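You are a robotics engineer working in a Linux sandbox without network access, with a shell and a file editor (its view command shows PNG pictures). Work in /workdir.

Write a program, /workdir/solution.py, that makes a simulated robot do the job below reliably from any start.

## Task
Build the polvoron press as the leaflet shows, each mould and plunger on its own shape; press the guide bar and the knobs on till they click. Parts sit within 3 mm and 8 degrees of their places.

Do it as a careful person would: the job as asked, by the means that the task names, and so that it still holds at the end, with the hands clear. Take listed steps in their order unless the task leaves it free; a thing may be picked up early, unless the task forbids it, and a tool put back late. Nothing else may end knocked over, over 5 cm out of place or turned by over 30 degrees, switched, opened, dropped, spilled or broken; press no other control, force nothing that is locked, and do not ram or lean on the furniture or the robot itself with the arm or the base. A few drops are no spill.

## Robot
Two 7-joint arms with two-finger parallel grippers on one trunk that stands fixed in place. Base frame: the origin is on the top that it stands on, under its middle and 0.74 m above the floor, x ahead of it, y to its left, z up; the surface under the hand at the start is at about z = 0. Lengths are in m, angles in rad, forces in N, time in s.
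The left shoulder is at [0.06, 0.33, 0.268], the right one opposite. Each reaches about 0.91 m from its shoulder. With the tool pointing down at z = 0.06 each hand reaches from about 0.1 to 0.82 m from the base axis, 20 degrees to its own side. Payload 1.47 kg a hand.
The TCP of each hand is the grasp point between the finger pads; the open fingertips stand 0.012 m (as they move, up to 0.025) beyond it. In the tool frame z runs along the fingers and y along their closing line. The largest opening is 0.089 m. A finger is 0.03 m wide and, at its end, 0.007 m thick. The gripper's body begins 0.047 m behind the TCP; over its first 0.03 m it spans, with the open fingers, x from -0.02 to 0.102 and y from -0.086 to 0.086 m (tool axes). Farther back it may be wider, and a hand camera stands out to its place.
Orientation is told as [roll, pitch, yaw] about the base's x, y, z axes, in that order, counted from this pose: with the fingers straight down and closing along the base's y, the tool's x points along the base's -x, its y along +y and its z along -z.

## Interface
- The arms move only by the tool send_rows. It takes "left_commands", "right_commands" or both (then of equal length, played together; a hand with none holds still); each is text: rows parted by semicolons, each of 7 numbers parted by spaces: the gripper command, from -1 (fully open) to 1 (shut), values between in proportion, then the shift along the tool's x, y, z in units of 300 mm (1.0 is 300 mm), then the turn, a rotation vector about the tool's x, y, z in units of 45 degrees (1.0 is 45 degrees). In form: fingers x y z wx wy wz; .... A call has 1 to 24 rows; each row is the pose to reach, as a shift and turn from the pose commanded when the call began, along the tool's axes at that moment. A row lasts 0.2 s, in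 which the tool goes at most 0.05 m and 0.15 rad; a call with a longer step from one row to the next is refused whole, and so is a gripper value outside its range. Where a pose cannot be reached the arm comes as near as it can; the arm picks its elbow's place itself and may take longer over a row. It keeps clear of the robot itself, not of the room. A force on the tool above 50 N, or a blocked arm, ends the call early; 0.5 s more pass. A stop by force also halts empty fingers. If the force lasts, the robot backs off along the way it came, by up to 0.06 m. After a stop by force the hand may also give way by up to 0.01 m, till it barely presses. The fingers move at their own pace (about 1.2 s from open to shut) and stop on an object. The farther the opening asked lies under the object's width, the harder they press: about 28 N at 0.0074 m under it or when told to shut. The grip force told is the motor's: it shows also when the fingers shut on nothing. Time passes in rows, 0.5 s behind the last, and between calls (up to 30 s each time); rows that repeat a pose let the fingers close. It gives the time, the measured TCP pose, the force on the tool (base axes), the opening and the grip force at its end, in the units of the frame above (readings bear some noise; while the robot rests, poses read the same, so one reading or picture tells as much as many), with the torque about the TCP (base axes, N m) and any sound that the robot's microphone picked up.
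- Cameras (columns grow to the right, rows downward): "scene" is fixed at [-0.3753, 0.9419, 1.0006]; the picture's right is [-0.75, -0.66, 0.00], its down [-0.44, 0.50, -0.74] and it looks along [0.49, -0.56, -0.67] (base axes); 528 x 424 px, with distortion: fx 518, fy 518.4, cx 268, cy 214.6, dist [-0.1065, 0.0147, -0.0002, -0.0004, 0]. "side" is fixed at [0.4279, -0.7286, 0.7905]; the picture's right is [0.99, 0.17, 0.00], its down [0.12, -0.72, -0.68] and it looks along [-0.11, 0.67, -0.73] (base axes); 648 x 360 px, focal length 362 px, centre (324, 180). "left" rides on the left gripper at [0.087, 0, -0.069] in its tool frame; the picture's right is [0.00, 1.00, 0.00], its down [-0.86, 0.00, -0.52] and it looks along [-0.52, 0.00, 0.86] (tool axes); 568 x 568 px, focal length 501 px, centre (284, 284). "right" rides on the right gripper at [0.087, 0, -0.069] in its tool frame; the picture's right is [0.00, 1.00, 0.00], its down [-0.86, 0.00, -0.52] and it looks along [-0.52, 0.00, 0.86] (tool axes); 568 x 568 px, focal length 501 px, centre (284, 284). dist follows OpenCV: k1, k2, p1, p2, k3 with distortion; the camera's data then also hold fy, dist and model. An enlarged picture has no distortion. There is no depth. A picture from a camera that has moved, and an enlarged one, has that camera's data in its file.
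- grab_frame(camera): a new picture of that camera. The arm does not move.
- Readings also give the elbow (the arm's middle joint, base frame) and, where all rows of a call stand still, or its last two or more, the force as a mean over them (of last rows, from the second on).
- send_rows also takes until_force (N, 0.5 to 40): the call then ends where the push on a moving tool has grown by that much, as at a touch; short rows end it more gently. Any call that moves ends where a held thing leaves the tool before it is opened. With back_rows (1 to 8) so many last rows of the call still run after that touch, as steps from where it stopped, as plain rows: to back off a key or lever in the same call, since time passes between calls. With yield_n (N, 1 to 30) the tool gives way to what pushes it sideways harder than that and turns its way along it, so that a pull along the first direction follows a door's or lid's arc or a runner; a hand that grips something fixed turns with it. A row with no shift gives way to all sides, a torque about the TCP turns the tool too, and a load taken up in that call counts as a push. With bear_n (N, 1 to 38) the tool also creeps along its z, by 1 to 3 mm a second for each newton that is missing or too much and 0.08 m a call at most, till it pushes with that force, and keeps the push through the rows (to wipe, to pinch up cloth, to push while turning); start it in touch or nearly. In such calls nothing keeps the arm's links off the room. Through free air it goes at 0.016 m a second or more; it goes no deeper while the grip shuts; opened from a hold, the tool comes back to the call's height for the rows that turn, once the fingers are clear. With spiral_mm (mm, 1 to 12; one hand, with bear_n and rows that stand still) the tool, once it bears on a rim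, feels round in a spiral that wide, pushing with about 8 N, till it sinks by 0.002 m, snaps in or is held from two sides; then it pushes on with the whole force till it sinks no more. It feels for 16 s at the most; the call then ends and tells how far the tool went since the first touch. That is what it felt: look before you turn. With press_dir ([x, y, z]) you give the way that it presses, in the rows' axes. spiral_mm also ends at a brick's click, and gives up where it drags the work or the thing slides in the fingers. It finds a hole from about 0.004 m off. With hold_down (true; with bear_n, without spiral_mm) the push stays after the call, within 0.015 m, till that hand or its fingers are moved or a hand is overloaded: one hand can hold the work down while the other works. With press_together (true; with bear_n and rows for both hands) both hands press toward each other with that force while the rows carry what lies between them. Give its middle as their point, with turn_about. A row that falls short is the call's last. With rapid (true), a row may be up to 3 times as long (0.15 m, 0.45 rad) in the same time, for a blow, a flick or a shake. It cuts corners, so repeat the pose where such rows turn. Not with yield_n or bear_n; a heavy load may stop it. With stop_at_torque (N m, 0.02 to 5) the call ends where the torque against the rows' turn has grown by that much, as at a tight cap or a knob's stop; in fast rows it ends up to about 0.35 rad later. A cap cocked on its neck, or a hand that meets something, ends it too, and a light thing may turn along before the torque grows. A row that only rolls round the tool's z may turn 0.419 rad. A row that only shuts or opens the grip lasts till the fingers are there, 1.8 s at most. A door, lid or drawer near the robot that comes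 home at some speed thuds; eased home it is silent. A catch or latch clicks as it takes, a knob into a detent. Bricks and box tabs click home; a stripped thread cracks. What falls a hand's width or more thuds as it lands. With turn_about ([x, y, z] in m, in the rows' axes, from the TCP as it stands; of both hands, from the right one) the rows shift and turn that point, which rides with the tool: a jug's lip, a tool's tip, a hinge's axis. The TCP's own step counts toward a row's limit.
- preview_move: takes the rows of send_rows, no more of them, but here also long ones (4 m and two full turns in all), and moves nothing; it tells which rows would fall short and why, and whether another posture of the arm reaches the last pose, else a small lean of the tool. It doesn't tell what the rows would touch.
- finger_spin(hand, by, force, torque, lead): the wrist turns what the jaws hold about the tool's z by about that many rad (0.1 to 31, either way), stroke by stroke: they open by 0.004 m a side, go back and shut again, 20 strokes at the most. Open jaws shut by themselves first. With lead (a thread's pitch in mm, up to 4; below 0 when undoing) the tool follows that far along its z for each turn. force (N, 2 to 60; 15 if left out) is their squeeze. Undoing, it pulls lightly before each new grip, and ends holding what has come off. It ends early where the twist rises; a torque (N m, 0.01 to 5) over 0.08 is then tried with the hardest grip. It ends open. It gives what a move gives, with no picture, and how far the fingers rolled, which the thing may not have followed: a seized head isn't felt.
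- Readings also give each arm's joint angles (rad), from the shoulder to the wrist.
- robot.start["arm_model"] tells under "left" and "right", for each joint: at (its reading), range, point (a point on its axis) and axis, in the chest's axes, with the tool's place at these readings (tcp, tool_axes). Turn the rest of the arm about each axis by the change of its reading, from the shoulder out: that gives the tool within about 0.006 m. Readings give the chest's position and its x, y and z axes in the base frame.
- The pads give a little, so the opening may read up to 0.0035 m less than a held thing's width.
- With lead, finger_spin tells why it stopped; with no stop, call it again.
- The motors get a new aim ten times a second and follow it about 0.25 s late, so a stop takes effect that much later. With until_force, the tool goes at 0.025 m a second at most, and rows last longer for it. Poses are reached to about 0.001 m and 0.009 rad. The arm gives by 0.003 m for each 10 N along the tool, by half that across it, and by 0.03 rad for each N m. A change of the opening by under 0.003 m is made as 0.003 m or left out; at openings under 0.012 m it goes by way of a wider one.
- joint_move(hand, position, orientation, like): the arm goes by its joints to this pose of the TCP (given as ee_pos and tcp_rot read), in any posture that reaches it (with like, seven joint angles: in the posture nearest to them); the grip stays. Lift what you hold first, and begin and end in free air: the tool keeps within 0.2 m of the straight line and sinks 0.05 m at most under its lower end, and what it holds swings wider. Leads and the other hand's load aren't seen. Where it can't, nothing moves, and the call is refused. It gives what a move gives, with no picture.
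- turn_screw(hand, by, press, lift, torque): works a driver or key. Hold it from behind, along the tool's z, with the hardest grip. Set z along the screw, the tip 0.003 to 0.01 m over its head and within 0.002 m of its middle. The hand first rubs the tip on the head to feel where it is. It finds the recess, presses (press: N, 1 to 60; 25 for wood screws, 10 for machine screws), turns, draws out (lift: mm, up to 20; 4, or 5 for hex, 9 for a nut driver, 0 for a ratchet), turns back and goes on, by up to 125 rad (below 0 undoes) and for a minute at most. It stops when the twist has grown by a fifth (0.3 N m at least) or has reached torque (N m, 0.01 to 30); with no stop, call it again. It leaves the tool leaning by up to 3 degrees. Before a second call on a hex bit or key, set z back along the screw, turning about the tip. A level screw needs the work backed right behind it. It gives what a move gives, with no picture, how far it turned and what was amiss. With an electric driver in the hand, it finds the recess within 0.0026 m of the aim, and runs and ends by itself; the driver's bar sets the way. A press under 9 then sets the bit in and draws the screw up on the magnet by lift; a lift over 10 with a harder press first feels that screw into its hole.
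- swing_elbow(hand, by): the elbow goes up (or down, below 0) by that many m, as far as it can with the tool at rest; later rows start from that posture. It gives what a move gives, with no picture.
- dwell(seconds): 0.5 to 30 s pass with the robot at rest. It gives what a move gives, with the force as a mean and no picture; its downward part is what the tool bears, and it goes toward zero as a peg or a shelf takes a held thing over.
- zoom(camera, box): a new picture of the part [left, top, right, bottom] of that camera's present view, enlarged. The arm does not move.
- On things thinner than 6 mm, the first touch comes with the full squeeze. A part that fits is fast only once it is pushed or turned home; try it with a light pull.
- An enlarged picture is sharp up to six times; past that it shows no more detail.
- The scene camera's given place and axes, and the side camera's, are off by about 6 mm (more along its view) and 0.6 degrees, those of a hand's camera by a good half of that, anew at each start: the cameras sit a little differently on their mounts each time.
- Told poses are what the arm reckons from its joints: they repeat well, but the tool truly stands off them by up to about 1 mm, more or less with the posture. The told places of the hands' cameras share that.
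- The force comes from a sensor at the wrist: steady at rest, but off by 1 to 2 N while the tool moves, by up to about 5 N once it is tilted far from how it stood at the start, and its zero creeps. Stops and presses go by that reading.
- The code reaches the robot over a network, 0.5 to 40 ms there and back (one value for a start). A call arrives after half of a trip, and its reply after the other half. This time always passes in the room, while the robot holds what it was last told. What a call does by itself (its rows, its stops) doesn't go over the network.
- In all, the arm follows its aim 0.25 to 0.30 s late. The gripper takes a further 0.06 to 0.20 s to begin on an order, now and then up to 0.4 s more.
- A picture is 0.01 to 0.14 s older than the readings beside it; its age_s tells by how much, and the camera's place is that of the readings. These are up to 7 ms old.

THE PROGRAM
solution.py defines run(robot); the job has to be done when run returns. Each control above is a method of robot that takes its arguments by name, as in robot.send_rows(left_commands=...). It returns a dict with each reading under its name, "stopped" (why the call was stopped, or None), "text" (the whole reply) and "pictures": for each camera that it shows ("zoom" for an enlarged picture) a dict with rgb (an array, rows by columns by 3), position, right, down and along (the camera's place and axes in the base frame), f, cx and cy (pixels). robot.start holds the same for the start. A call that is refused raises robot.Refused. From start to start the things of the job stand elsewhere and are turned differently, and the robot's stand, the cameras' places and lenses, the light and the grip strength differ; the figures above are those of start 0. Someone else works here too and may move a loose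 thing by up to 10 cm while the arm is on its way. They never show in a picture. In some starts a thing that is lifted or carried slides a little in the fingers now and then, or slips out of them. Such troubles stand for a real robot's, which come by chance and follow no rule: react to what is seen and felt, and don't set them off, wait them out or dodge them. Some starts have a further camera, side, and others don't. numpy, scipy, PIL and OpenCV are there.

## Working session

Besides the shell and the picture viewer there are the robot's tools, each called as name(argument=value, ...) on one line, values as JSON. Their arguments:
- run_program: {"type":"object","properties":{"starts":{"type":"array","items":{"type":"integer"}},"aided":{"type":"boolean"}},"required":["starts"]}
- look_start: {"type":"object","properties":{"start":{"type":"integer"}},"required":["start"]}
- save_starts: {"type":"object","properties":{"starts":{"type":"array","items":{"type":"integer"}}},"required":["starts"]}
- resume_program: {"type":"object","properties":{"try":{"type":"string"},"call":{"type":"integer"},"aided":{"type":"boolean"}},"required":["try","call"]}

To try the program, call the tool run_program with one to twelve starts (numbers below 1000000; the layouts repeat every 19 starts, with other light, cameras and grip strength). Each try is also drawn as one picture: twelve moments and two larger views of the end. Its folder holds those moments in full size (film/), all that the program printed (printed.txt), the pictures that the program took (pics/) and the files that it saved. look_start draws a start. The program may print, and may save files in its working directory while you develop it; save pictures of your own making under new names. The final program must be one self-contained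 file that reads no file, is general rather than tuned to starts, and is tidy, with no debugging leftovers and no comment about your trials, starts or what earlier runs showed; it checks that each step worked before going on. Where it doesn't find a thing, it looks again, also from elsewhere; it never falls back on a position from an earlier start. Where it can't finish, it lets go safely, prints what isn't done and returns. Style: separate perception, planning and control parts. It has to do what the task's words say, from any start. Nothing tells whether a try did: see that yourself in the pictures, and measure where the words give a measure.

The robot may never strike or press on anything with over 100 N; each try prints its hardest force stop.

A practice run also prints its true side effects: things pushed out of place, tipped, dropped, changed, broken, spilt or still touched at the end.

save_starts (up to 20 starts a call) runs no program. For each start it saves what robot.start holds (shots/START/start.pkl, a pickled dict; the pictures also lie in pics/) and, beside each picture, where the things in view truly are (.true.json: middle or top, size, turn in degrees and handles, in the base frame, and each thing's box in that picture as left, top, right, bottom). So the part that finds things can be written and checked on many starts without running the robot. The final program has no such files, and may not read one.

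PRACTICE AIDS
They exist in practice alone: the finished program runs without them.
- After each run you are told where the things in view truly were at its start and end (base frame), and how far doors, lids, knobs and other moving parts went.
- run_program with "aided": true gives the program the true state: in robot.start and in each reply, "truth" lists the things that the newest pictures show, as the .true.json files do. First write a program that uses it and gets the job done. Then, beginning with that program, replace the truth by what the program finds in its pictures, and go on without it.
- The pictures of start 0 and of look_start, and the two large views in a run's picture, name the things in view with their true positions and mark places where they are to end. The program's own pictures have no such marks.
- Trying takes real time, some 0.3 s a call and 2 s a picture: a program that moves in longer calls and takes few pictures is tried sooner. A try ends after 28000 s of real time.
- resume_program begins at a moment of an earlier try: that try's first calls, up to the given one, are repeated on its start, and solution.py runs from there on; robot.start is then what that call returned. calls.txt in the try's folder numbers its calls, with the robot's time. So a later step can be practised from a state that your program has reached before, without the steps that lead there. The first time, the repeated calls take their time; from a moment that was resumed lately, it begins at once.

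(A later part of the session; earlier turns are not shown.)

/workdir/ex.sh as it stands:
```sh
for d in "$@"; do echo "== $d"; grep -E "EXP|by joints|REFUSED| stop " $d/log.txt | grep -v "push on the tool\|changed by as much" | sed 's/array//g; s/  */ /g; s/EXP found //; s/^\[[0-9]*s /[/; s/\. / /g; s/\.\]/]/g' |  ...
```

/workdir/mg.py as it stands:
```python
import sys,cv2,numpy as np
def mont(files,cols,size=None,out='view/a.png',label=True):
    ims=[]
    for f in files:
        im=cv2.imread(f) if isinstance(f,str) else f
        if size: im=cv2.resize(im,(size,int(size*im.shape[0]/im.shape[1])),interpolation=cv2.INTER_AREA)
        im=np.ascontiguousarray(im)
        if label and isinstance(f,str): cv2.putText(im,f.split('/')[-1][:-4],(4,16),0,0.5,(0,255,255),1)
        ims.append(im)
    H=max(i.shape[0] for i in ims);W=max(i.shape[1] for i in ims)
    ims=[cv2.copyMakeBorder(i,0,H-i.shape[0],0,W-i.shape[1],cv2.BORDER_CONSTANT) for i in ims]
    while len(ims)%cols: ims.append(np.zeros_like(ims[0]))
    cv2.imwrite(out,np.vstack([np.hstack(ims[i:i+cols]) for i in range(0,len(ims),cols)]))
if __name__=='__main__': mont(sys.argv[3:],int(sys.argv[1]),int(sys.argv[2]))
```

run_program(starts=[71,72,73,74], aided=true)

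```text
start 71: the program ran to its end; ended at 1649 s after 1245 calls; force stops 8, the hardest at 225 N; side effects: none; picture: runs/015_start71/film.png
truly, at the start (base frame, m): press bed middle [0.362, -0.007, 0.055], turned -93.0 degrees; round mould middle [0.207, 0.143, 0.012], turned 17.0 degrees; round plunger middle [0.338, -0.324, 0.043], turned 4.0 degrees; square mould middle [0.226, 0.303, 0.016], turned 151.0 degrees; square plunger middle [0.488, -0.159, 0.039], turned 86.0 degrees; oval mould middle [0.447, 0.25, 0.016], turned -12.0 degrees; oval plunger middle [0.123, -0.232, 0.039], turned 63.0 degrees; triangular mould middle [0.311, 0.202, 0.016], turned -120.0 degrees; triangular plunger middle [0.47, -0.305, 0.043], turned -22.0 degrees; six-sided mould middle [0.305, 0.31, 0.016], turned -75.0 degrees; six-sided plunger middle [0.392, -0.314, 0.043], turned -151.0 degrees; red knob middle [0.411, 0.388, 0.014], turned -90.0 degrees; blue knob middle [0.231, 0.425, 0.014], turned -116.0 degrees; yellow knob middle [0.467, 0.388, 0.014], turned -90.0 degrees; green knob middle [0.299, 0.388, 0.014], turned -90.0 degrees; purple knob middle [0.355, 0.388, 0.014], turned -90.0 degrees
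truly, at the end (base frame, m): press bed middle [0.362, -0.007, 0.055], turned -93.0 degrees; round mould middle [0.207, 0.143, 0.012], turned 17.0 degrees; round plunger middle [0.338, -0.324, 0.043], turned 4.0 degrees; square mould middle [0.223, 0.305, 0.016], turned 156.0 degrees; square plunger middle [0.482, -0.142, 0.009], turned -58.0 degrees; oval mould middle [0.301, 0.315, 0.016], turned 156.0 degrees; oval plunger middle [0.123, -0.232, 0.039], turned 63.0 degrees; triangular mould middle [0.314, 0.209, 0.016], turned -117.0 degrees; triangular plunger middle [0.47, -0.305, 0.043], turned -22.0 degrees; six-sided mould middle [0.421, 0.226, 0.023], turned 134.0 degrees; six-sided plunger middle [0.418, -0.282, 0.043], turned -136.0 degrees; red knob middle [0.403, 0.552, 0.01], turned 93.0 degrees; blue knob middle [0.227, 0.523, 0.01], turned 118.0 degrees; yellow knob middle [0.446, 0.25, 0.014], turned 137.0 degrees; green knob middle [0.292, 0.571, 0.01], turned -82.0 degrees; purple knob middle [0.321, 0.542, 0.01], turned -138.0 degrees
The press is built.

start 72: the program ran to its end; ended at 719 s after 591 calls; force stops 0; side effects: none; picture: runs/015_start72/film.png
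truly, at the start (base frame, m): press bed middle [0.285, -0.105, 0.055], turned 74.0 degrees; round mould middle [0.433, 0.181, 0.016], turned -158.0 degrees; round plunger middle [0.287, -0.401, 0.043], turned 3.0 degrees; square mould middle [0.197, 0.207, 0.016], turned 109.0 degrees; square plunger middle [0.408, -0.419, 0.043], turned 49.0 degrees; oval mould middle [0.355, 0.21, 0.016], turned -30.0 degrees; oval plunger middle [0.201, -0.319, 0.043], turned 109.0 degrees; triangular mould middle [0.36, 0.107, 0.016], turned -74.0 degrees; triangular plunger middle [0.347, -0.409, 0.043], turned 156.0 degrees; six-sided mould middle [0.279, 0.221, 0.016], turned -75.0 degrees; six-sided plunger middle [0.301, -0.316, 0.043], turned -85.0 degrees; red knob middle [0.361, 0.288, 0.014], turned -90.0 degrees; blue knob middle [0.121, 0.177, 0.01], turned 29.0 degrees; yellow knob middle [0.417, 0.288, 0.014], turned -90.0 degrees; green knob middle [0.249, 0.288, 0.014], turned -90.0 degrees; purple knob middle [0.305, 0.288, 0.014], turned -90.0 degrees
truly, at the end (base frame, m): press bed middle [0.285, -0.105, 0.055], turned 74.0 degrees; round mould middle [0.433, 0.181, 0.016], turned -158.0 degrees; round plunger middle [0.287, -0.401, 0.043], turned 3.0 degrees; square mould middle [0.196, 0.207, 0.016], turned 109.0 degrees; square plunger middle [0.393, -0.382, 0.043], turned 71.0 degrees; oval mould middle [0.354, 0.21, 0.016], turned -30.0 degrees; oval plunger middle [0.201, -0.319, 0.043], turned 109.0 degrees; triangular mould middle [0.342, 0.147, 0.016], turned 105.0 degrees; triangular plunger middle [0.347, -0.409, 0.043], turned 156.0 degrees; six-sided mould middle [0.28, 0.22, 0.016], turned -29.0 degrees; six-sided plunger middle [0.285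, -0.343, 0.043], turned -75.0 degrees; red knob middle [0.36, 0.287, 0.014], turned -90.0 degrees; blue knob middle [0.121, 0.177, 0.01], turned 29.0 degrees; yellow knob middle [0.405, 0.295, 0.016], turned -141.0 degrees; green knob middle [0.257, 0.293, 0.014], turned 148.0 degrees; purple knob middle [0.308, 0.287, 0.014], turned -82.0 degrees
The press is built.

start 73: the program ran to its end; ended at 1615 s after 1086 calls; force stops 0; side effects: none; picture: runs/015_start73/film.png
truly, at the start (base frame, m): press bed middle [0.298, -0.114, 0.055], turned 149.0 degrees; round mould middle [0.439, 0.043, 0.012], turned 2.0 degrees; round plunger middle [0.223, -0.271, 0.039], turned -10.0 degrees; square mould middle [0.361, 0.118, 0.016], turned 160.0 degrees; square plunger middle [0.495, -0.258, 0.039], turned -14.0 degrees; oval mould middle [0.428, 0.166, 0.016], turned -179.0 degrees; oval plunger middle [0.245, -0.386, 0.043], turned 83.0 degrees; triangular mould middle [0.25, 0.223, 0.016], turned -102.0 degrees; triangular plunger middle [0.461, -0.428, 0.043], turned -107.0 degrees; six-sided mould middle [0.329, 0.225, 0.016], turned -66.0 degrees; six-sided plunger middle [0.356, -0.323, 0.043], turned 102.0 degrees; red knob middle [0.411, 0.288, 0.014], turned -90.0 degrees; blue knob middle [0.114, 0.22, 0.01], turned -34.0 degrees; yellow knob middle [0.467, 0.288, 0.014], turned -90.0 degrees; green knob middle [0.299, 0.288, 0.014], turned -90.0 degrees; purple knob middle [0.355, 0.288, 0.014], turned -90.0 degrees
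truly, at the end (base frame, m): press bed middle [0.298, -0.114, 0.055], turned 149.0 degrees; round mould middle [0.439, 0.043, 0.012], turned 2.0 degrees; round plunger middle [0.251, -0.194, 0.01], turned 174.0 degrees; square mould middle [0.395, 0.206, 0.016], turned 163.0 degrees; square plunger middle [0.361, 0.118, 0.043], turned -60.0 degrees; oval mould middle [0.428, 0.166, 0.016], turned -179.0 degrees; oval plunger middle [0.245, -0.386, 0.043], turned 83.0 degrees; triangular mould middle [0.249, 0.227, 0.016], turned 150.0 degrees; triangular plunger middle [0.461, -0.427, 0.043], turned -107.0 degrees; six-sided mould middle [0.329, 0.224, 0.016], turned -66.0 degrees; six-sided plunger middle [0.356, -0.323, 0.043], turned 102.0 degrees; red knob middle [0.323, 0.324, 0.016], turned -70.0 degrees; blue knob middle [0.18, 0.128, 0.012], turned 28.0 degrees; yellow knob middle [0.467, 0.288, 0.014], turned -90.0 degrees; green knob middle [0.304, 0.287, 0.014], turned 0.0 degrees; purple knob middle [0.355, 0.288, 0.014], turned -90.0 degrees
The press is built.

start 74: the program ran to its end; ended at 1190 s after 826 calls; force stops 0; side effects: none; picture: runs/015_start74/film.png
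truly, at the start (base frame, m): press bed middle [0.366, -0.109, 0.055], turned -91.0 degrees; round mould middle [0.461, 0.228, 0.016], turned 78.0 degrees; round plunger middle [0.306, -0.402, 0.043], turned -130.0 degrees; square mould middle [0.233, 0.23, 0.016], turned 164.0 degrees; square plunger middle [0.304, -0.325, 0.043], turned -93.0 degrees; oval mould middle [0.473, 0.046, 0.012], turned -115.0 degrees; oval plunger middle [0.222, -0.362, 0.043], turned -49.0 degrees; triangular mould middle [0.243, 0.141, 0.016], turned -97.0 degrees; triangular plunger middle [0.259, -0.241, 0.039], turned 103.0 degrees; six-sided mould middle [0.49, 0.115, 0.016], turned -171.0 degrees; six-sided plunger middle [0.39, -0.397, 0.043], turned -159.0 degrees; red knob middle [0.411, 0.288, 0.014], turned -90.0 degrees; blue knob middle [0.056, 0.215, 0.01], turned -101.0 degrees; yellow knob middle [0.467, 0.288, 0.014], turned -90.0 degrees; green knob middle [0.299, 0.288, 0.014], turned -90.0 degrees; purple knob middle [0.355, 0.288, 0.014], turned -90.0 degrees
truly, at the end (base frame, m): press bed middle [0.366, -0.109, 0.055], turned -91.0 degrees; round mould middle [0.461, 0.228, 0.016], turned 78.0 degrees; round plunger middle [0.306, -0.402, 0.043], turned -130.0 degrees; square mould middle [0.23, 0.231, 0.016], turned 164.0 degrees; square plunger middle [0.304, -0.325, 0.043], turned -93.0 degrees; oval mould middle [0.239, 0.141, 0.016], turned 179.0 degrees; oval plunger middle [0.295, -0.379, 0.013], turned 167.0 degrees; triangular mould middle [0.284, 0.237, 0.016], turned 61.0 degrees; triangular plunger middle [0.478, 0.045, 0.039], turned -89.0 degrees; six-sided mould middle [0.49, 0.115, 0.016], turned -171.0 degrees; six-sided plunger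 middle [0.39, -0.397, 0.043], turned -159.0 degrees; red knob middle [0.429, 0.295, 0.014], turned -107.0 degrees; blue knob middle [0.066, 0.054, 0.01], turned -107.0 degrees; yellow knob middle [0.466, 0.267, 0.014], turned -62.0 degrees; green knob middle [0.299, 0.288, 0.014], turned -90.0 degrees; purple knob middle [0.355, 0.288, 0.014], turned -90.0 degrees
The press is built.
```

```bash
cd /workdir && bash ex.sh runs/015_start71 runs/015_start73 | cut -c1-120
```

```text
== runs/015_start71
[c211] REFUSED joint_move it found no way there; nothing moved
[c221] stop joint_move stopped (left hand): the force on the tool passed its limit at 50 N (the readings are from after 
[c221] six-sided mould ('t98', ([-274., 272., 14])) truth [491 361 16] 0
[c221] EXP SETBACK six-sided mould there is no way to take it
[c318] stop joint_move stopped (left hand): the force on the tool passed its limit at 51 N (the readings are from after 
[c318] six-sided mould ('t90', ([-171., 277., 13])) truth [491 361 16] 0
[c319] stop joint_move stopped (left hand): the force on the tool passed its limit at 84 N (the readings are from after 
[c320] stop joint_move stopped (left hand): the force on the tool passed its limit at 50 N (the readings are from after 
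[c321] stop joint_move stopped (left hand): the force on the tool passed its limit at 73 N (the readings are from after 
[c321] EXP SETBACK six-sided mould the hand did not get to it
[c322] stop joint_move stopped (left hand): the force on the tool passed its limit at 50 N (the readings are from after 
[c396] six-sided mould ('t0', ([0., 1., 1])) truth [491 361 16] 0
[c475] oval mould ('t89', ([ 0., 2., -2])) truth [470 158 16] 90
[c480] EXP SETBACK oval mould it is not where it was
[c543] oval mould ('t90', ([-135., -31., 15])) truth [470 158 16] 90
[c549] EXP SETBACK oval mould it is not where it was
[c575] oval mould ('t88', ([ 0., 2., -1])) truth [470 158 16] 90
[c585] EXP SETBACK oval mould it is not where it was
[c611] oval mould ('t90', ([ 0., 1., -1])) truth [470 158 16] 90
[c693] oval mould ('t3', ([0., 2., 2])) truth [305 311 16] 180
[c744] six-sided plunger ('t0', ([0., 1., 0])) truth [ 418 -282 43] 0
[c892] REFUSED joint_move it found no way there; nothing moved
[c935] square plunger ('t98', ([0., 1., 1])) truth [518 -51 9] 98
[c947] EXP SETBACK square plunger the fingers did not get it squarely
[c966] square plunger ('t98', ([0., 1., 2])) truth [518 -51 9] 98
[c978] EXP SETBACK square plunger the fingers did not get it squarely
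[c997] square plunger ('t98', ([0., 1., 1])) truth [518 -51 9] 98
[c1009] EXP SETBACK square plunger the fingers did not get it squarely
[c1028] square plunger ('t98', ([0., 1., 2])) truth [518 -51 9] 98
[c1067] square plunger ('t97', ([ 0., 1., -2])) truth [ 487 -152 9] 98
[c1076] stop send_rows stopped in row 1 (right hand): the force on the tool passed its limit at 60 N (the readings are f
[c1078] EXP SETBACK square plunger the fingers did not get it squarely
[c1097] square plunger ('t97', ([0., 1., 0])) truth [ 487 -152 9] 98
[c1153] yellow knob ('t89', ([-1., 2., -2])) truth [382 426 16] 89
[c1192] yellow knob ('t1', ([-1., 1., -1])) truth [446 250 14] 0
[c1197] EXP SETBACK red knob it is not where it was
[c1220] EXP SETBACK purple knob it is not where it was
[c1242] stop joint_move stopped (left hand): the force on the tool passed its limit at 225 N (the readings are from afte
== runs/015_start73
[c108] square mould ('t0', ([0., 1., 0])) truth [395 207 16] 180
[c171] triangular mould ('t89', ([ 0., 1., -3])) truth [310 116 17] 90
[c216] triangular mould ('t0', ([-2., -2., 0])) truth [249 228 16] 180
[c250] square plunger ('t86', ([0., 1., 1])) truth [ 405 -296 16] 86
[c250] EXP SETBACK square plunger there is no way to take it
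[c267] square plunger ('t86', ([ 0., 1., -3])) truth [ 405 -296 16] 86
[c306] square plunger ('t97', ([1., 1., 0])) truth [ 496 -257 9] 98
[c346] square plunger ('t0', ([ 1., 1., -1])) truth [361 119 43] 0
[c383] round plunger ('t99', ([ 0., 0., -2])) truth [ 309 -243 10] 100
[c402] EXP SETBACK round plunger the fingers did not get it squarely
[c420] round plunger ('t99', ([0., 0., 0])) truth [ 306 -232 10] 100
[c433] stop send_rows stopped in row 3 (right hand): the held thing left the tool; the commanded pose is now the measure
[c434] EXP SETBACK round plunger it slipped out of the fingers
[c452] round plunger ('t99', ([0., 1., 1])) truth [ 348 -236 10] 100
[c462] EXP SETBACK round plunger the fingers did not get it squarely
[c480] round plunger ('t99', ([0., 1., 0])) truth [ 348 -236 10] 100
[c518] round plunger ('t100', ([0., 1., 0])) truth [ 224 -269 10] 100
[c557] round plunger ('t99', ([0., 0., 1])) truth [ 229 -230 10] 100
[c570] stop send_rows stopped in row 3 (right hand): the held thing left the tool; the commanded pose is now the measure
[c571] EXP SETBACK round plunger it slipped out of the fingers
[c609] blue knob ('t89', ([ 1., 0., -1])) truth [180 128 12] 90
[c610] EXP SETBACK blue knob the hand did not get to it
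[c629] blue knob ('t89', ([ 1., 0., -2])) truth [180 128 12] 90
[c630] EXP SETBACK blue knob the hand did not get to it
[c649] blue knob ('t89', ([ 1., 0., -1])) truth [180 128 12] 90
[c650] EXP SETBACK blue knob the hand did not get to it
[c669] blue knob ('t89', ([ 1., 0., -1])) truth [180 128 12] 90
[c670] EXP SETBACK blue knob the hand did not get to it
[c689] blue knob ('t89', ([ 1., 0., -2])) truth [180 128 12] 90
[c690] EXP SETBACK blue knob the hand did not get to it
[c709] blue knob ('t89', ([ 1., 0., -1])) truth [180 128 12] 90
[c710] EXP SETBACK blue knob the hand did not get to it
[c744] red knob ('t89', ([ 0., 1., -2])) truth [329 298 16] 90
[c752] EXP SETBACK red knob there is no way to take it
[c769] red knob ('t88', ([ 0., 1., -1])) truth [329 298 16] 90
[c777] EXP SETBACK red knob there is no way to take it
[c794] red knob ('t90', ([0., 1., 0])) truth [329 298 16] 90
[c794] EXP SETBACK red knob there is no way to take it
[c811] red knob ('t89', ([ 0., 1., -1])) truth [329 298 16] 90
[c821] EXP SETBACK red knob the fingers did not get it squarely
[c839] red knob ('t90', ([ 1., 2., -6])) truth [328 297 16] 90
[c847] EXP SETBACK red knob there is no way to take it
[c864] red knob ('t90', ([ 0., 1., -1])) truth [328 297 16] 90
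[c872] EXP SETBACK red knob there is no way to take it
[c935] green knob ('t179', ([ 0., 1., -2])) truth [304 287 14] 180
[c935] EXP SETBACK green knob there is no way to take it
[c994] REFUSED joint_move it found no way there; nothing moved
[c1072] REFUSED joint_move it found no way there; nothing moved
[c1084] green knob ('t0', ([1., 0., 0])) truth [304 287 14] 180
```

```bash
cd /workdir && grep -E "c2(0|1|2)[0-9]\]|c12(2|3|4)[0-9]\]" runs/015_start71/log.txt | sed 's/array//g; s/  */ /g' | cut -c1-170 | head -30; grep -nE "^(22[01]|124[12])\b" runs/015_start71/calls.txt | cut -c1-330; ls runs/015_start71/film
```

```text
[228s c200] settle 0.35 0.19 0.28 3 (32.6 -16.7 20.8 y42.2 t82.8)
[231s c206] sight 0.82 0.04 0.77 (330.5 -179.6 42.5 y147.1 t90.7)
[231s c207] sight 0.8 0.03 0.74 (324.6 -179.4 37.0 y169.9 t90.7)
[231s c208] sight 0.86 0.04 0.79 (325.7 -161.4 33.8 y-54.8 t83.9)
[231s c209] sight 0.86 0.03 0.8 (325.8 -161.5 33.3 y-54.6 t83.9)
[245s c211] REFUSED joint_move it found no way there; nothing moved
[249s c217] sight 0.91 0.57 0.83 (276.1 646.8 19.5 y-96.2 t98.8)
[249s c218] sight 0.95 0.93 0.77 (217.3 644.4 32.6 y-48.2 t98.8)
[249s c219] sight 0.84 0.14 0.79 (289.7 598.6 17.9 y104.8 t81.2)
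[249s c220] sight 0.82 0.17 0.58 (420.6 597.7 19.3 y158.2 t80.7)
[259s c221] stop joint_move stopped (left hand): the force on the tool passed its limit at 50 N (the readings are from after the stop); th
[259s c221] * joint_move {'stops so far': '1, the hardest at 50 N', 'stopped (left hand)': 'the force on the tool passed its limit at 50 N (the readings are from after th
[259s c221] settle 0.95 0.91 0.77 1 (217.2 644.6 31.4 y-50.7 t98.8)
[259s c221] EXP found six-sided mould ('t98', ([-274., 272., 14.])) truth [491. 361. 16.] 0
[259s c221] EXP SETBACK six-sided mould there is no way to take it
[261s c222] * joint_move {'stops so far': '1, the hardest at 50 N'}
[262s c223] * send_rows {'stops so far': '1, the hardest at 50 N'}
[263s c224] * dwell {'stops so far': '1, the hardest at 50 N'}
[263s c227] sight 0.85 0.18 0.8 (365.0 595.9 13.5 y134.1 t71.4)
[263s c228] sight 0.88 0.39 0.83 (330.4 649.6 22.6 y-109.5 t90.1)
[263s c229] sight 0.46 0.18 0.36 (224.8 745.2 32.9 y-157.9 t97.7)
[1626s c1220] EXP SETBACK purple knob it is not where it was
[1628s c1221] * joint_move {'stops so far': '7, the hardest at 84 N'}
[1629s c1222] * send_rows {'stops so far': '7, the hardest at 84 N'}
[1630s c1223] * dwell {'stops so far': '7, the hardest at 84 N'}
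[1630s c1226] sight 0.99 0.97 0.81 (319.8 541.2 4.2 y-0.1 t0.7)
[1630s c1227] sight 0.77 0.69 0.63 (319.8 541.4 18.2 y35.1 t179.8)
[1630s c1228] sight 0.56 0.54 0.37 (331.2 543.3 16.4 y-165.8 t90.1)
[1630s c1229] sight 0.55 0.51 0.41 (309.6 536.0 15.7 y17.6 t87.6)
[1637s c1230] * joint_move {'stops so far': '7, the hardest at 84 N'}
220:220 255.9 s zoom
221:221 258.6 s joint_move
1241:1241 1646.5 s zoom
1242:1242 1647.9 s joint_move
00_0s.png
01_56s.png
02_105s.png
03_157s.png
04_255s.png
05_398s.png
06_608s.png
07_789s.png
08_972s.png
09_1142s.png
10_1408s.png
11_1649s.png
```

View /workdir/runs/015_start71/film.png

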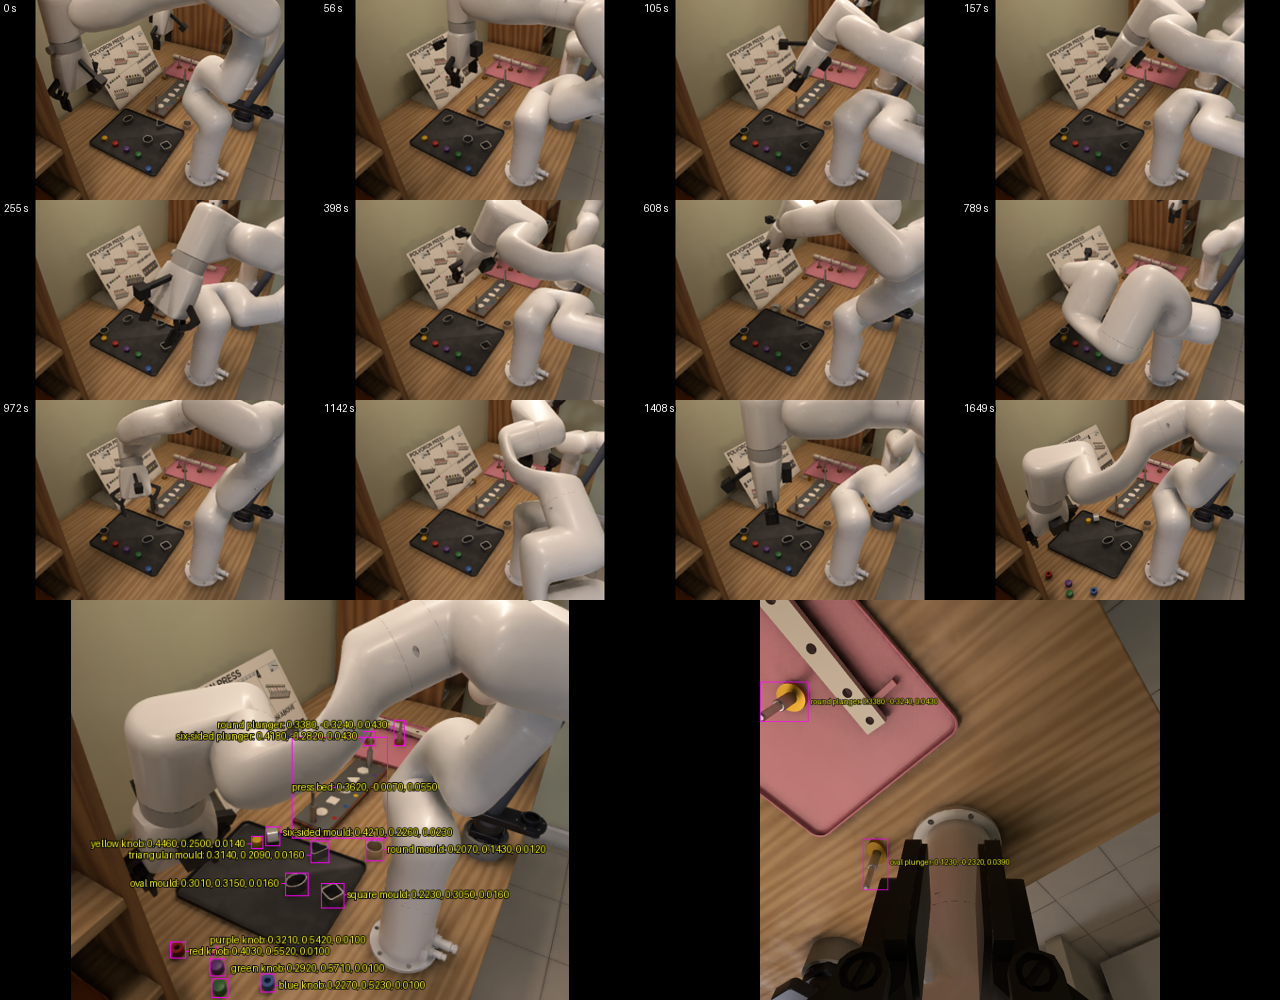

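```bash
cd /workdir && grep -E "MOVED" runs/015_start71/log.txt | sed 's/array//g; s/  */ /g' | cut -c1-120 | head -30; grep -E "c12(3|4)[0-9]\]" runs/015_start71/log.txt | grep -v "stops so far" | cut -c1-150; sed -n '1230,1245p' runs/015_start71/calls.txt | tr '\n' ';'
```

```text
[91s c89] MOVED six-sided mould [318. 314. 120.] [481. 357. 19.] tilt 9
[94s c90] MOVED six-sided mould [481. 357. 19.] [491. 361. 16.] tilt 0
[496s c412] MOVED oval mould [444. 233. 73.] [468. 157. 17.] tilt 90
[996s c760] MOVED square plunger [ 493. -154. 84.] [518. -51. 9.] tilt 98
[1518s c1134] MOVED yellow knob [455. 404. 75.] [382. 426. 16.] tilt 89
[1559s c1164] MOVED six-sided mould [491. 363. 16.] [491. 360. 16.] tilt 0
[1560s c1165] MOVED oval mould [305. 309. 16.] [301. 315. 16.] tilt 180
[1560s c1165] MOVED triangular mould [311. 202. 16.] [314. 209. 16.] tilt 0
[1560s c1165] MOVED six-sided mould [491. 360. 16.] [478. 211. 37.] tilt 87
[1560s c1165] MOVED red knob [410. 387. 14.] [404. 527. 17.] tilt 100
[1560s c1165] MOVED blue knob [230. 425. 14.] [227. 505. 18.] tilt 84
[1560s c1165] MOVED green knob [298. 388. 14.] [295. 552. 26.] tilt 1
[1560s c1165] MOVED purple knob [354. 388. 14.] [340. 616. 27.] tilt 97
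[1566s c1166] MOVED six-sided mould [478. 211. 37.] [421. 226. 23.] tilt 90
[1566s c1166] MOVED red knob [404. 527. 17.] [403. 552. 10.] tilt 180
[1566s c1166] MOVED blue knob [227. 505. 18.] [227. 523. 10.] tilt 180
[1566s c1166] MOVED green knob [295. 552. 26.] [292. 571. 10.] tilt 0
[1566s c1166] MOVED purple knob [340. 616. 27.] [321. 542. 10.] tilt 0
[1643s c1237]     ends [(np.float64(0.59), np.float64(0.43), '(320.4 543.6 1.9 y-3.0 t2.7)'), (np.float64(0.54), np.float64(0.41), '(320.5 542.8 16.8 
[1643s c1237]     settle 0.59 0.93 0.43 3 (320.4 543.6 1.9 y-3.0 t2.7)
[1648s c1242]    stop joint_move stopped (left hand): the force on the tool passed its limit at 225 N (the readings are from after the stop); t
[1648s c1242]     ends [(np.float64(0.61), np.float64(0.46), '(320.4 542.0 17.4 y155.8 t179.6)'), (np.float64(0.8), np.float64(0.6), '(320.5 541.6 3.9
[1648s c1242]     settle 0.8 0.98 0.6 2 (320.5 541.6 3.9 y-2.3 t1.4)
1230 1637.0 s joint_move;1231 1637.7 s send_rows;1232 1638.7 s dwell;1233 1638.8 s zoom;1234 1641.0 s joint_move;1235 1641.7 s send_rows;1236 1642.8 s dwell;1237 1642.8 s zoom;1238 1644.7 s joint_move;1239 1645.5 s send_rows;1240 1646.5 s dwell;1241 1646.5 s zoom;1242 1647.9 s joint_move;1243 1649.4 s send_rows;
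```

```bash
cd /workdir && grep -E "c11(5[3-9]|6[0-9])\]" runs/015_start71/log.txt | grep -v "stops so far.: .7, the hardest at 84 N.}\|MOVED" | sed 's/array//g; s/  */ /g'| cut -c1-190; sed -n '1158,1168p' runs/015_start71/calls.txt | tr '\n' ';'; ls runs/015_start71/v* | tail -32 | grep png | tr '\n' ' '
```

```text
[1540s c1153] ends [(np.float64(0.83), np.float64(0.56), '(372.8 425.2 13.9 y-0.5 t89.4)'), (np.float64(0.75), np.float64(0.5), '(390.0 431.4 11.4 y23.6 t93.3)')]
[1540s c1153] settle 0.83 0.78 0.56 3 (372.8 425.2 13.9 y-0.5 t89.4)
[1540s c1153] EXP found yellow knob ('t89', ([-1., 2., -2.])) truth [382. 426. 16.] 89
[1540s c1153] plan yellow knob left 6.71 (372.8 425.2 13.9 y-0.5 t89.4) 17.0 -132.0 pitch [ 1. -0.56] (446.8 251.7 3.8 y-150.0 t0.0)
[1546s c1157] confirm 0.71 (373.3 424.5 14.1 y-4.5 t86.6)
[1549s c1160] confirm 0.65 (373.1 423.9 11.6 y-13.0 t86.9)
[1553s c1162] stop send_rows stopped in row 8 (left hand): the force on the tool changed by as much as was asked; the commanded pose now li
[1553s c1162] down [0. 0. 1.93] [ 0.44 -0.52 -1.59] [-0.1 -0.6 1.1]
[1559s c1164] grip 0.0284 0.0233 28.1 [-0.4 0.2 -0.8]
[1568s c1169] held 0.62 40 (1.0 -0.8 -2.1 y-0.3 t4.4)
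1158 1547.8 s send_rows;1159 1548.9 s dwell;1160 1548.9 s zoom;1161 1550.4 s send_rows;1162 1552.8 s send_rows;1163 1553.5 s send_rows;1164 1559.1 s send_rows;1165 1560.4 s send_rows;1166 1565.8 s send_rows;1167 1566.7 s send_rows;1168 1567.7 s dwell;runs/015_start71/v212_find.png runs/015_start71/v213_settle.png runs/015_start71/v214_settle.png runs/015_start71/v215_settle.png runs/015_start71/v216_gone.png runs/015_start71/v217_find.png runs/015_start71/v218_settle.png runs/015_start71/v219_settle.png runs/015_start71/v220_settle.png runs/015_start71/v221_settle.png runs/015_start71/v222_settle.png 
```

```bash
cd /workdir && cat src/b3_hand.py; sed -n '/def limbs/,/return/p;/def frames/,/return/p' src/c_kinematics.py; python3 - <<'E'
import json,glob,numpy as np
out=[]
for d in sorted(glob.glob('shots/*'),key=lambda s:int(s.split('/')[1]))[:19]:
    T={}
    for f in glob.glob(d+'/pics/*.true.json'):
        j=json.load(open(f));j=j['things'] if isinstance(j,dict) else j
        for t in j:T[t['name']]=t.get('centre') or t.get('middle')
    b=T.get('press bed');P=np.array([v for k,v in T.items() if v is not None and k!='press bed'])
    import pickle;s=pickle.load(open(d+'/start.pkl','rb'))
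    out.append('%s: b%.2f,%.2f y%.2f..%.2f x%.2f h%.2f,%.2f'%(d[6:],b[0],b[1],P[:,1].min()-b[1],P[:,1].max()-b[1],P[:,0].max(),s['right_ee_pos'][1]-b[1],s['left_ee_pos'][1]-b[1]))
print(' | '.join(out))
E
```

```text
FULL_OPENING, PAD_HALF_WIDTH = 88.7 * MM, 15 * MM
CAMERA_TILT = np.arcsin(0.517)
CAMERA_MOUNT = pose((87 * MM, 0, -69.4 * MM), turn([0, -CAMERA_TILT, 0]) @ turn(UP * np.pi / 2))


def fingertip_reach(opening):
    """How far the fingertips stand beyond the TCP; they swing forward as they close."""
    sideways = 35 * MM - (FULL_OPENING - opening) / 2
    return np.sqrt((54.7 * MM) ** 2 - sideways ** 2) - 30 * MM


def hand_boxes(opening):
    """The hand as boxes (low corner, high corner) in the tool's frame: pads, their backs, knuckles, then the rest."""
    gap, tip = opening / 2 / MM, fingertip_reach(opening) / MM
    finger = np.array([[(-15, gap, tip - 40), (15, gap + 7, tip)],
                       [(-9, gap, tip - 45), (9, gap + 13, tip - 9)],
                       [(-14, gap, tip - 56), (14, gap + 26, tip - 42)]])
    links = 53 + 0.84 * gap
    body = [[(-14, -links, -85), (14, links, tip - 54)],
            [(-21, -52, -65), (31, 52, -47)],
            [(-27, -54, -90), (34, 54, -62)],
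            [(-58, -54, -150), (40, 54, -82)],
            [(-42, -42, -260), (42, 42, -150)],
            [(74, -14, -100), (112, 14, -64)],
            [(40, -7, -128), (90, 7, -86)]]
    fingers = np.stack([finger, np.sort(finger * [1, -1, 1], axis=1)], 1).reshape(-1, 2, 3)
    return np.vstack([fingers, body]) * MM


@functools.lru_cache(maxsize=64)
def finger_model(opening):
    """The two fingers as solids in the tool's frame."""
    model = Model()
    for low, high in hand_boxes(opening)[:6]:
        model.box(low, high)
    return model
    def limbs(self, posture):
        """Points along the middle of the arm, from the shoulder out to the fingers and the camera."""
        moved, joints = np.eye(4), []
        for joint, point in enumerate(self.points):
            joints.append(carry(moved, point))
            moved = moved @ pose(point, self._turns(joint, posture[joint] - self.rest[joint])) @ pose(-point)
        corners = [joints[1], joints[3], joints[5], *carry(moved @ self.tool, [-0.25 * UP, 0 * UP, CAMERA_MOUNT[:3, 3]])]
        return np.vstack([np.linspace(a, b, 6) for a, b in zip(corners, corners[1:])])
0: b0.34,0.01 y-0.29..0.41 x0.47 h0.07,0.51 | 1: b0.35,-0.13 y-0.36..0.37 x0.49 h-0.11,0.27 | 2: b0.34,-0.10 y-0.33..0.39 x0.48 h-0.05,0.36 | 3: b0.32,-0.14 y-0.30..0.43 x0.48 h-0.05,0.37 | 4: b0.33,0.20 y-0.27..0.43 x0.49 h-0.16,0.30 | 5: b0.34,-0.03 y-0.32..0.39 x0.50 h-0.02,0.32 | 6: b0.36,-0.01 y-0.43..0.40 x0.47 h0.03,0.54 | 7: b0.33,0.13 y-0.26..0.51 x0.48 h-0.13,0.28 | 8: b0.32,-0.14 y-0.28..0.43 x0.47 h0.07,0.31 | 9: b0.35,-0.12 y-0.31..0.41 x0.49 h0.02,0.36 | 10: b0.33,-0.23 y-0.27..0.42 x0.48 h-0.02,0.31 | 11: b0.34,-0.20 y-0.33..0.41 x0.48 h-0.03,0.30 | 12: b0.33,-0.05 y-0.36..0.33 x0.47 h0.01,0.44 | 13: b0.37,-0.10 y-0.32..0.40 x0.47 h-0.06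,0.37 | 14: b0.36,-0.01 y-0.32..0.43 x0.49 h0.03,0.40 | 15: b0.28,-0.10 y-0.31..0.39 x0.43 h0.04,0.35 | 16: b0.30,-0.11 y-0.31..0.40 x0.49 h-0.03,0.39 | 17: b0.37,-0.11 y-0.29..0.40 x0.49 h-0.02,0.37 | 18: b0.32,-0.05 y-0.33..0.39 x0.44 h0.02,0.30
```

```bash
cd /workdir && grep -E "sight|settle|identify" runs/015_start71/log.txt | head -24 | sed 's/array//g; s/  */ /g; s/^\[[0-9]*s /[/'| cut -c1-70 | paste - - ; python3 mg.py 4 380 $(ls runs/015_start71/v*_find.png | head -4)
```

```text
[c43] identify round plunger 0.98 True (338.0 -322.8 5.6 y0.0 t0.1)	[c44] identify six-sided plunger 0.98 True (392.0 -312.8 4.3 y28.9 t0.
[c45] identify oval plunger 0.46 True (128.1 -233.6 -2.0 y80.5 t0.0)	[c46] identify round plunger 0.97 True (338.0 -322.8 5.9 y0.0 t0.1)
[c47] identify six-sided plunger 0.95 True (392.0 -312.8 4.0 y29.0 t0.	[c48] identify triangular plunger 0.96 True (468.0 -307.5 4.2 y98.0 t0
[c49] identify square plunger 0.4 True (265.5 -381.1 -4.8 y-6.0 t0.0)	[c50] identify square plunger 0.99 True (487.0 -157.7 0.6 y86.2 t0.0)
[c51] identify oval plunger 0.97 True (123.9 -232.2 1.1 y63.5 t0.0)	[c59] identify oval mould 1.0 True (446.8 251.7 3.8 y168.3 t0.0)
[c60] identify triangular mould 1.0 True (308.1 205.0 4.4 y0.2 t0.0)	[c61] identify six-sided mould 1.0 True (304.5 310.9 4.3 y45.3 t0.0)
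[c62] identify square mould 0.99 True (225.6 303.4 4.4 y61.5 t0.0)	[c63] identify yellow knob 1.0 True (465.1 389.2 7.0 y-0.0 t0.0)
[c64] identify red knob 1.0 True (409.4 388.9 6.9 y-0.0 t0.0)	[c65] identify blue knob 1.0 True (230.8 424.2 9.0 y-0.0 t0.0)
[c66] identify purple knob 1.0 True (353.7 388.5 7.7 y-0.0 t0.0)	[c67] identify green knob 0.99 True (298.2 388.1 7.6 y-0.0 t0.0)
[c73] identify round mould 0.98 True (205.9 143.8 0.3 y0.0 t0.0)	[c97] sight 0.99 0.96 0.86 (491.0 363.3 3.9 y18.6 t0.2)
[c98] sight 0.74 0.51 0.51 (343.2 145.1 43.1 y-104.5 t88.8)	[c99] sight 0.9 0.24 0.81 (258.6 415.5 6.1 y-164.7 t73.2)
[c100] sight 0.66 0.29 0.48 (385.6 169.0 26.1 y5.4 t91.4)	[c108] settle 0.5 0.97 0.41 3 (491.4 362.0 4.9 y78.5 t0.1)
```

View /workdir/view/a.png

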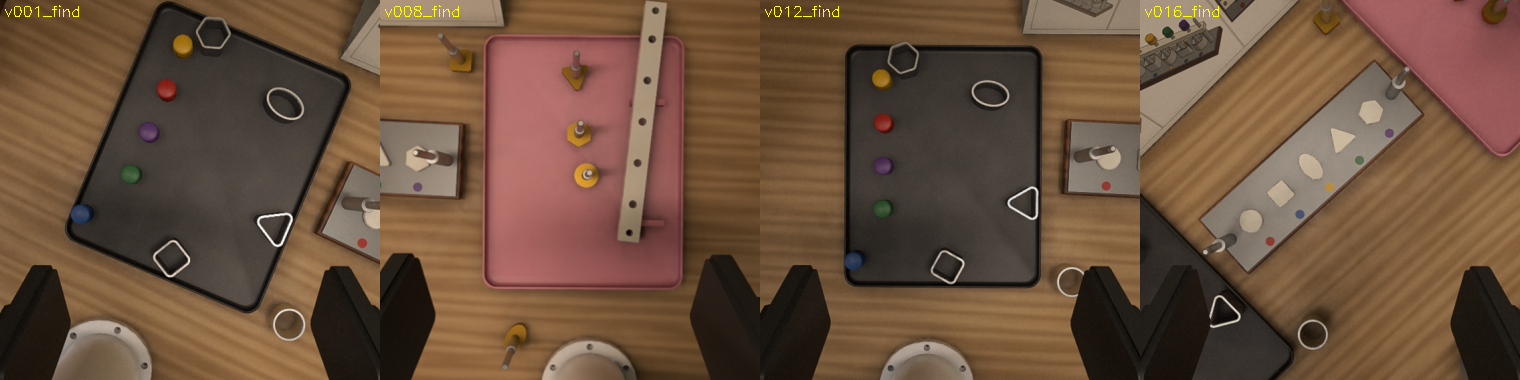

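```bash
cd /workdir && f(){ awk -v a=$2 -v b=$3 '{split($2,x,/[c\]]/); if (x[2]+0>=a && x[2]+0<=b) print}' runs/015_start$1/log.txt | grep -E " plan | down | grip |held|set down|left the tool|limit at" | grep -v "\* " | sed 's/array//g; s/  */ /g; s/^\[[0-9]*s /[/'| cut -c1-135; }; f 71 935 1097; echo; f 73 383 571; bash ex.sh runs/015_start74 | grep plunger | cut -c1-100
```

```text
[c935] plan square plunger right 1.62 (513.1 -88.3 15.8 y82.5 t98.4) -98.0 90.0 pitch [-0.5 1.22] (487.0 -157.7 0.6 y-90.0 t0.0)
[c946] down [ 0. 0. 29.98] [ 0.49 0.58 -0.74] [-0.4 0.1 0.2]
[c966] plan square plunger right 6.14 (512.9 -88.0 16.3 y80.6 t98.4) 82.0 122.0 pitch [ 0.9 -0.82] (446.8 251.7 3.8 y120.0 t0.0)
[c977] down [ 0. 0. 33.93] [-0.22 -0.56 -0.74] [ 0. -0.2 -0.3]
[c997] plan square plunger right 9.62 (513.1 -88.2 15.2 y172.4 t98.2) -98.0 90.0 pitch [-0.5 1.21] (487.0 -157.7 0.6 y0.0 t0.0)
[c1008] down [0. 0. 8.25] [-0.12 0.82 -0.74] [-0.5 -0.1 0.2]
[c1028] plan square plunger right 8.95 (512.9 -88.2 16.5 y81.1 t98.4) -98.0 180.0 pitch [-0.15 -0.12] (448.2 -157.7 15.5 y0.0 t96.9)
[c1038] down [0. 0. 0.] [ 0.68 -0.01 -1.18] [-0.6 0.3 1.1]
[c1040] grip 0.0128 0.008 27.8 [-0.4 0.1 0.4]
[c1044] held 0.95 35 (0.4 -0.4 0.8 y0.2 t0.7)
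[c1047] set down (448.7 -158.5 28.6 y-0.1 t96.7) [-0.4 -0.1 -0.9]
[c1067] plan square plunger right 6.97 (448.0 -153.1 12.9 y3.5 t98.0) -176.0 90.0 pitch [-0.5 1.21] (487.0 -157.7 0.6 y-90.0 t0.0)
[c1076] stop send_rows stopped in row 1 (right hand): the force on the tool passed its limit at 60 N (the readings are from after the
[c1077] down [ 0. 0. 68.58] [ 5.2 4.66 -0.74] [-2.2 -0.2 3.1]
[c1097] plan square plunger right 1.16 (448.0 -153.5 14.9 y2.5 t98.0) -176.0 -120.0 pitch [0.15 0.17] (467.6 -191.3 15.5 y60.0 t96.9)

[c383] plan round plunger right 5.86 (271.9 -253.8 14.0 y-3.5 t99.4) -164.0 50.0 pitch [-0.5 1.23] (223.3 -269.7 0.8 y-150.0 t0.0)
[c388] plan round plunger right 5.95 (271.6 -254.5 17.7 y-16.4 t100.0) -163.0 63.0 pitch [-0.4 1.35] (223.3 -269.7 0.8 y-150.0 t0.0)
[c398] down [0. 0. 6.25] [ 1.76 -0.5 -0.74] [ 0.1 1.1 -0.1]
[c400] grip 0.0 0.008 21.2 [1.2 1.9 0.7]
[c420] plan round plunger right 9.68 (267.7 -234.1 16.3 y-9.0 t99.3) -177.0 72.0 pitch [-0.4 1.33] (223.3 -269.7 0.8 y-120.0 t0.0)
[c430] down [0. 0. 1.8] [ 0.86 0.11 -0.74] [-1. 0.9 0.8]
[c432] grip 0.0079 0.008 27.9 [-0.5 0.1 -0.5]
[c433] stop send_rows stopped in row 3 (right hand): the held thing left the tool; the commanded pose is now the measured one
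[c452] plan round plunger right 4.6 (309.7 -240.2 17.8 y8.0 t99.8) -172.0 -180.0 pitch [-0.15 -0.1 ] (184.5 -269.7 17.1 y0.0 t96.9)
[c461] down [0. 0. 9.5] [ 0.85 -1.03 -0.74] [-0.5 0.4 -0.3]
[c480] plan round plunger right 9.61 (309.8 -240.3 16.0 y7.2 t99.2) -172.0 180.0 pitch [-0.15 -0.11] (184.5 -269.7 17.1 y0.0 t96.9)
[c489] down [0. 0. 2.8] [-0.5 -1.21 -0.74] [-0.7 0.2 -0.3]
[c491] grip 0.0128 0.008 27.8 [-0.2 0.6 0. ]
[c495] held 1.0 32 (2.3 -0.5 -1.0 y0.0 t0.5)
[c498] set down (185.9 -270.2 15.2 y-0.3 t97.1) [-0.3 0.7 -0.2]
[c518] plan round plunger right 2.31 (185.9 -268.1 16.4 y-5.3 t100.1) 179.0 65.0 pitch [-0.5 1.25] (223.3 -269.7 0.8 y-120.0 t0.0)
[c528] down [0. 0. 3.01] [ 0.87 -0.1 -0.74] [-0.8 1. 0.6]
[c530] grip 0.0079 0.008 27.9 [-0.8 0.4 -0.6]
[c534] held 0.66 28 (4.6 1.1 10.8 y0.8 t15.8)
[c537] set down (223.1 -271.1 21.2 y-119.9 t0.3) [-1.1 0.6 0.3]
[c557] plan round plunger right 3.19 (220.0 -266.9 18.0 y71.5 t99.7) -104.0 65.0 pitch [-0.5 1.24] (223.3 -269.7 0.8 y-120.0 t0.0)
[c567] down [0. 0. 2.61] [ 0.69 0.69 -0.74] [-0.8 0.7 0.6]
[c569] grip 0.0079 0.008 28.2 [-0.6 0. -0.4]
[c570] stop send_rows stopped in row 3 (right hand): the held thing left the tool; the commanded pose is now the measured one
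[c571] plan blue knob left 5.2 (116.2 221.6 2.1 y0.0 t0.0) 120.0 119.0 pitch [-0.5 -0.5] (342.8 -140.0 93.5 y-0.9 t0.2)
[c418] triangular plunger ('t96', ([4., 1., 2])) truth [ 245 -224 6] 96
[c459] triangular plunger ('t0', ([-3., 0., 0])) truth [478 45 39] 0
[c496] oval plunger ('t97', ([ 0., 0., -1])) truth [ 295 -379 13] 97
[c496] EXP SETBACK oval plunger there is no way to take it
[c513] oval plunger ('t97', ([0., 0., 0])) truth [ 295 -379 13] 97
[c513] EXP SETBACK oval plunger there is no way to take it
[c533] oval plunger ('t88', ([ 2., -3., -3])) truth [ 295 -379 13] 97
[c533] EXP SETBACK oval plunger there is no way to take it
[c551] oval plunger ('t96', ([ 1., 0., -1])) truth [ 295 -379 13] 97
[c551] EXP SETBACK oval plunger there is no way to take it
[c571] oval plunger ('t97', ([ 0., 0., -1])) truth [ 295 -379 13] 97
[c571] EXP SETBACK oval plunger there is no way to take it
[c618] oval plunger ('t96', ([0., 0., 2])) truth [ 295 -379 13] 97
[c618] EXP SETBACK oval plunger there is no way to take it
```

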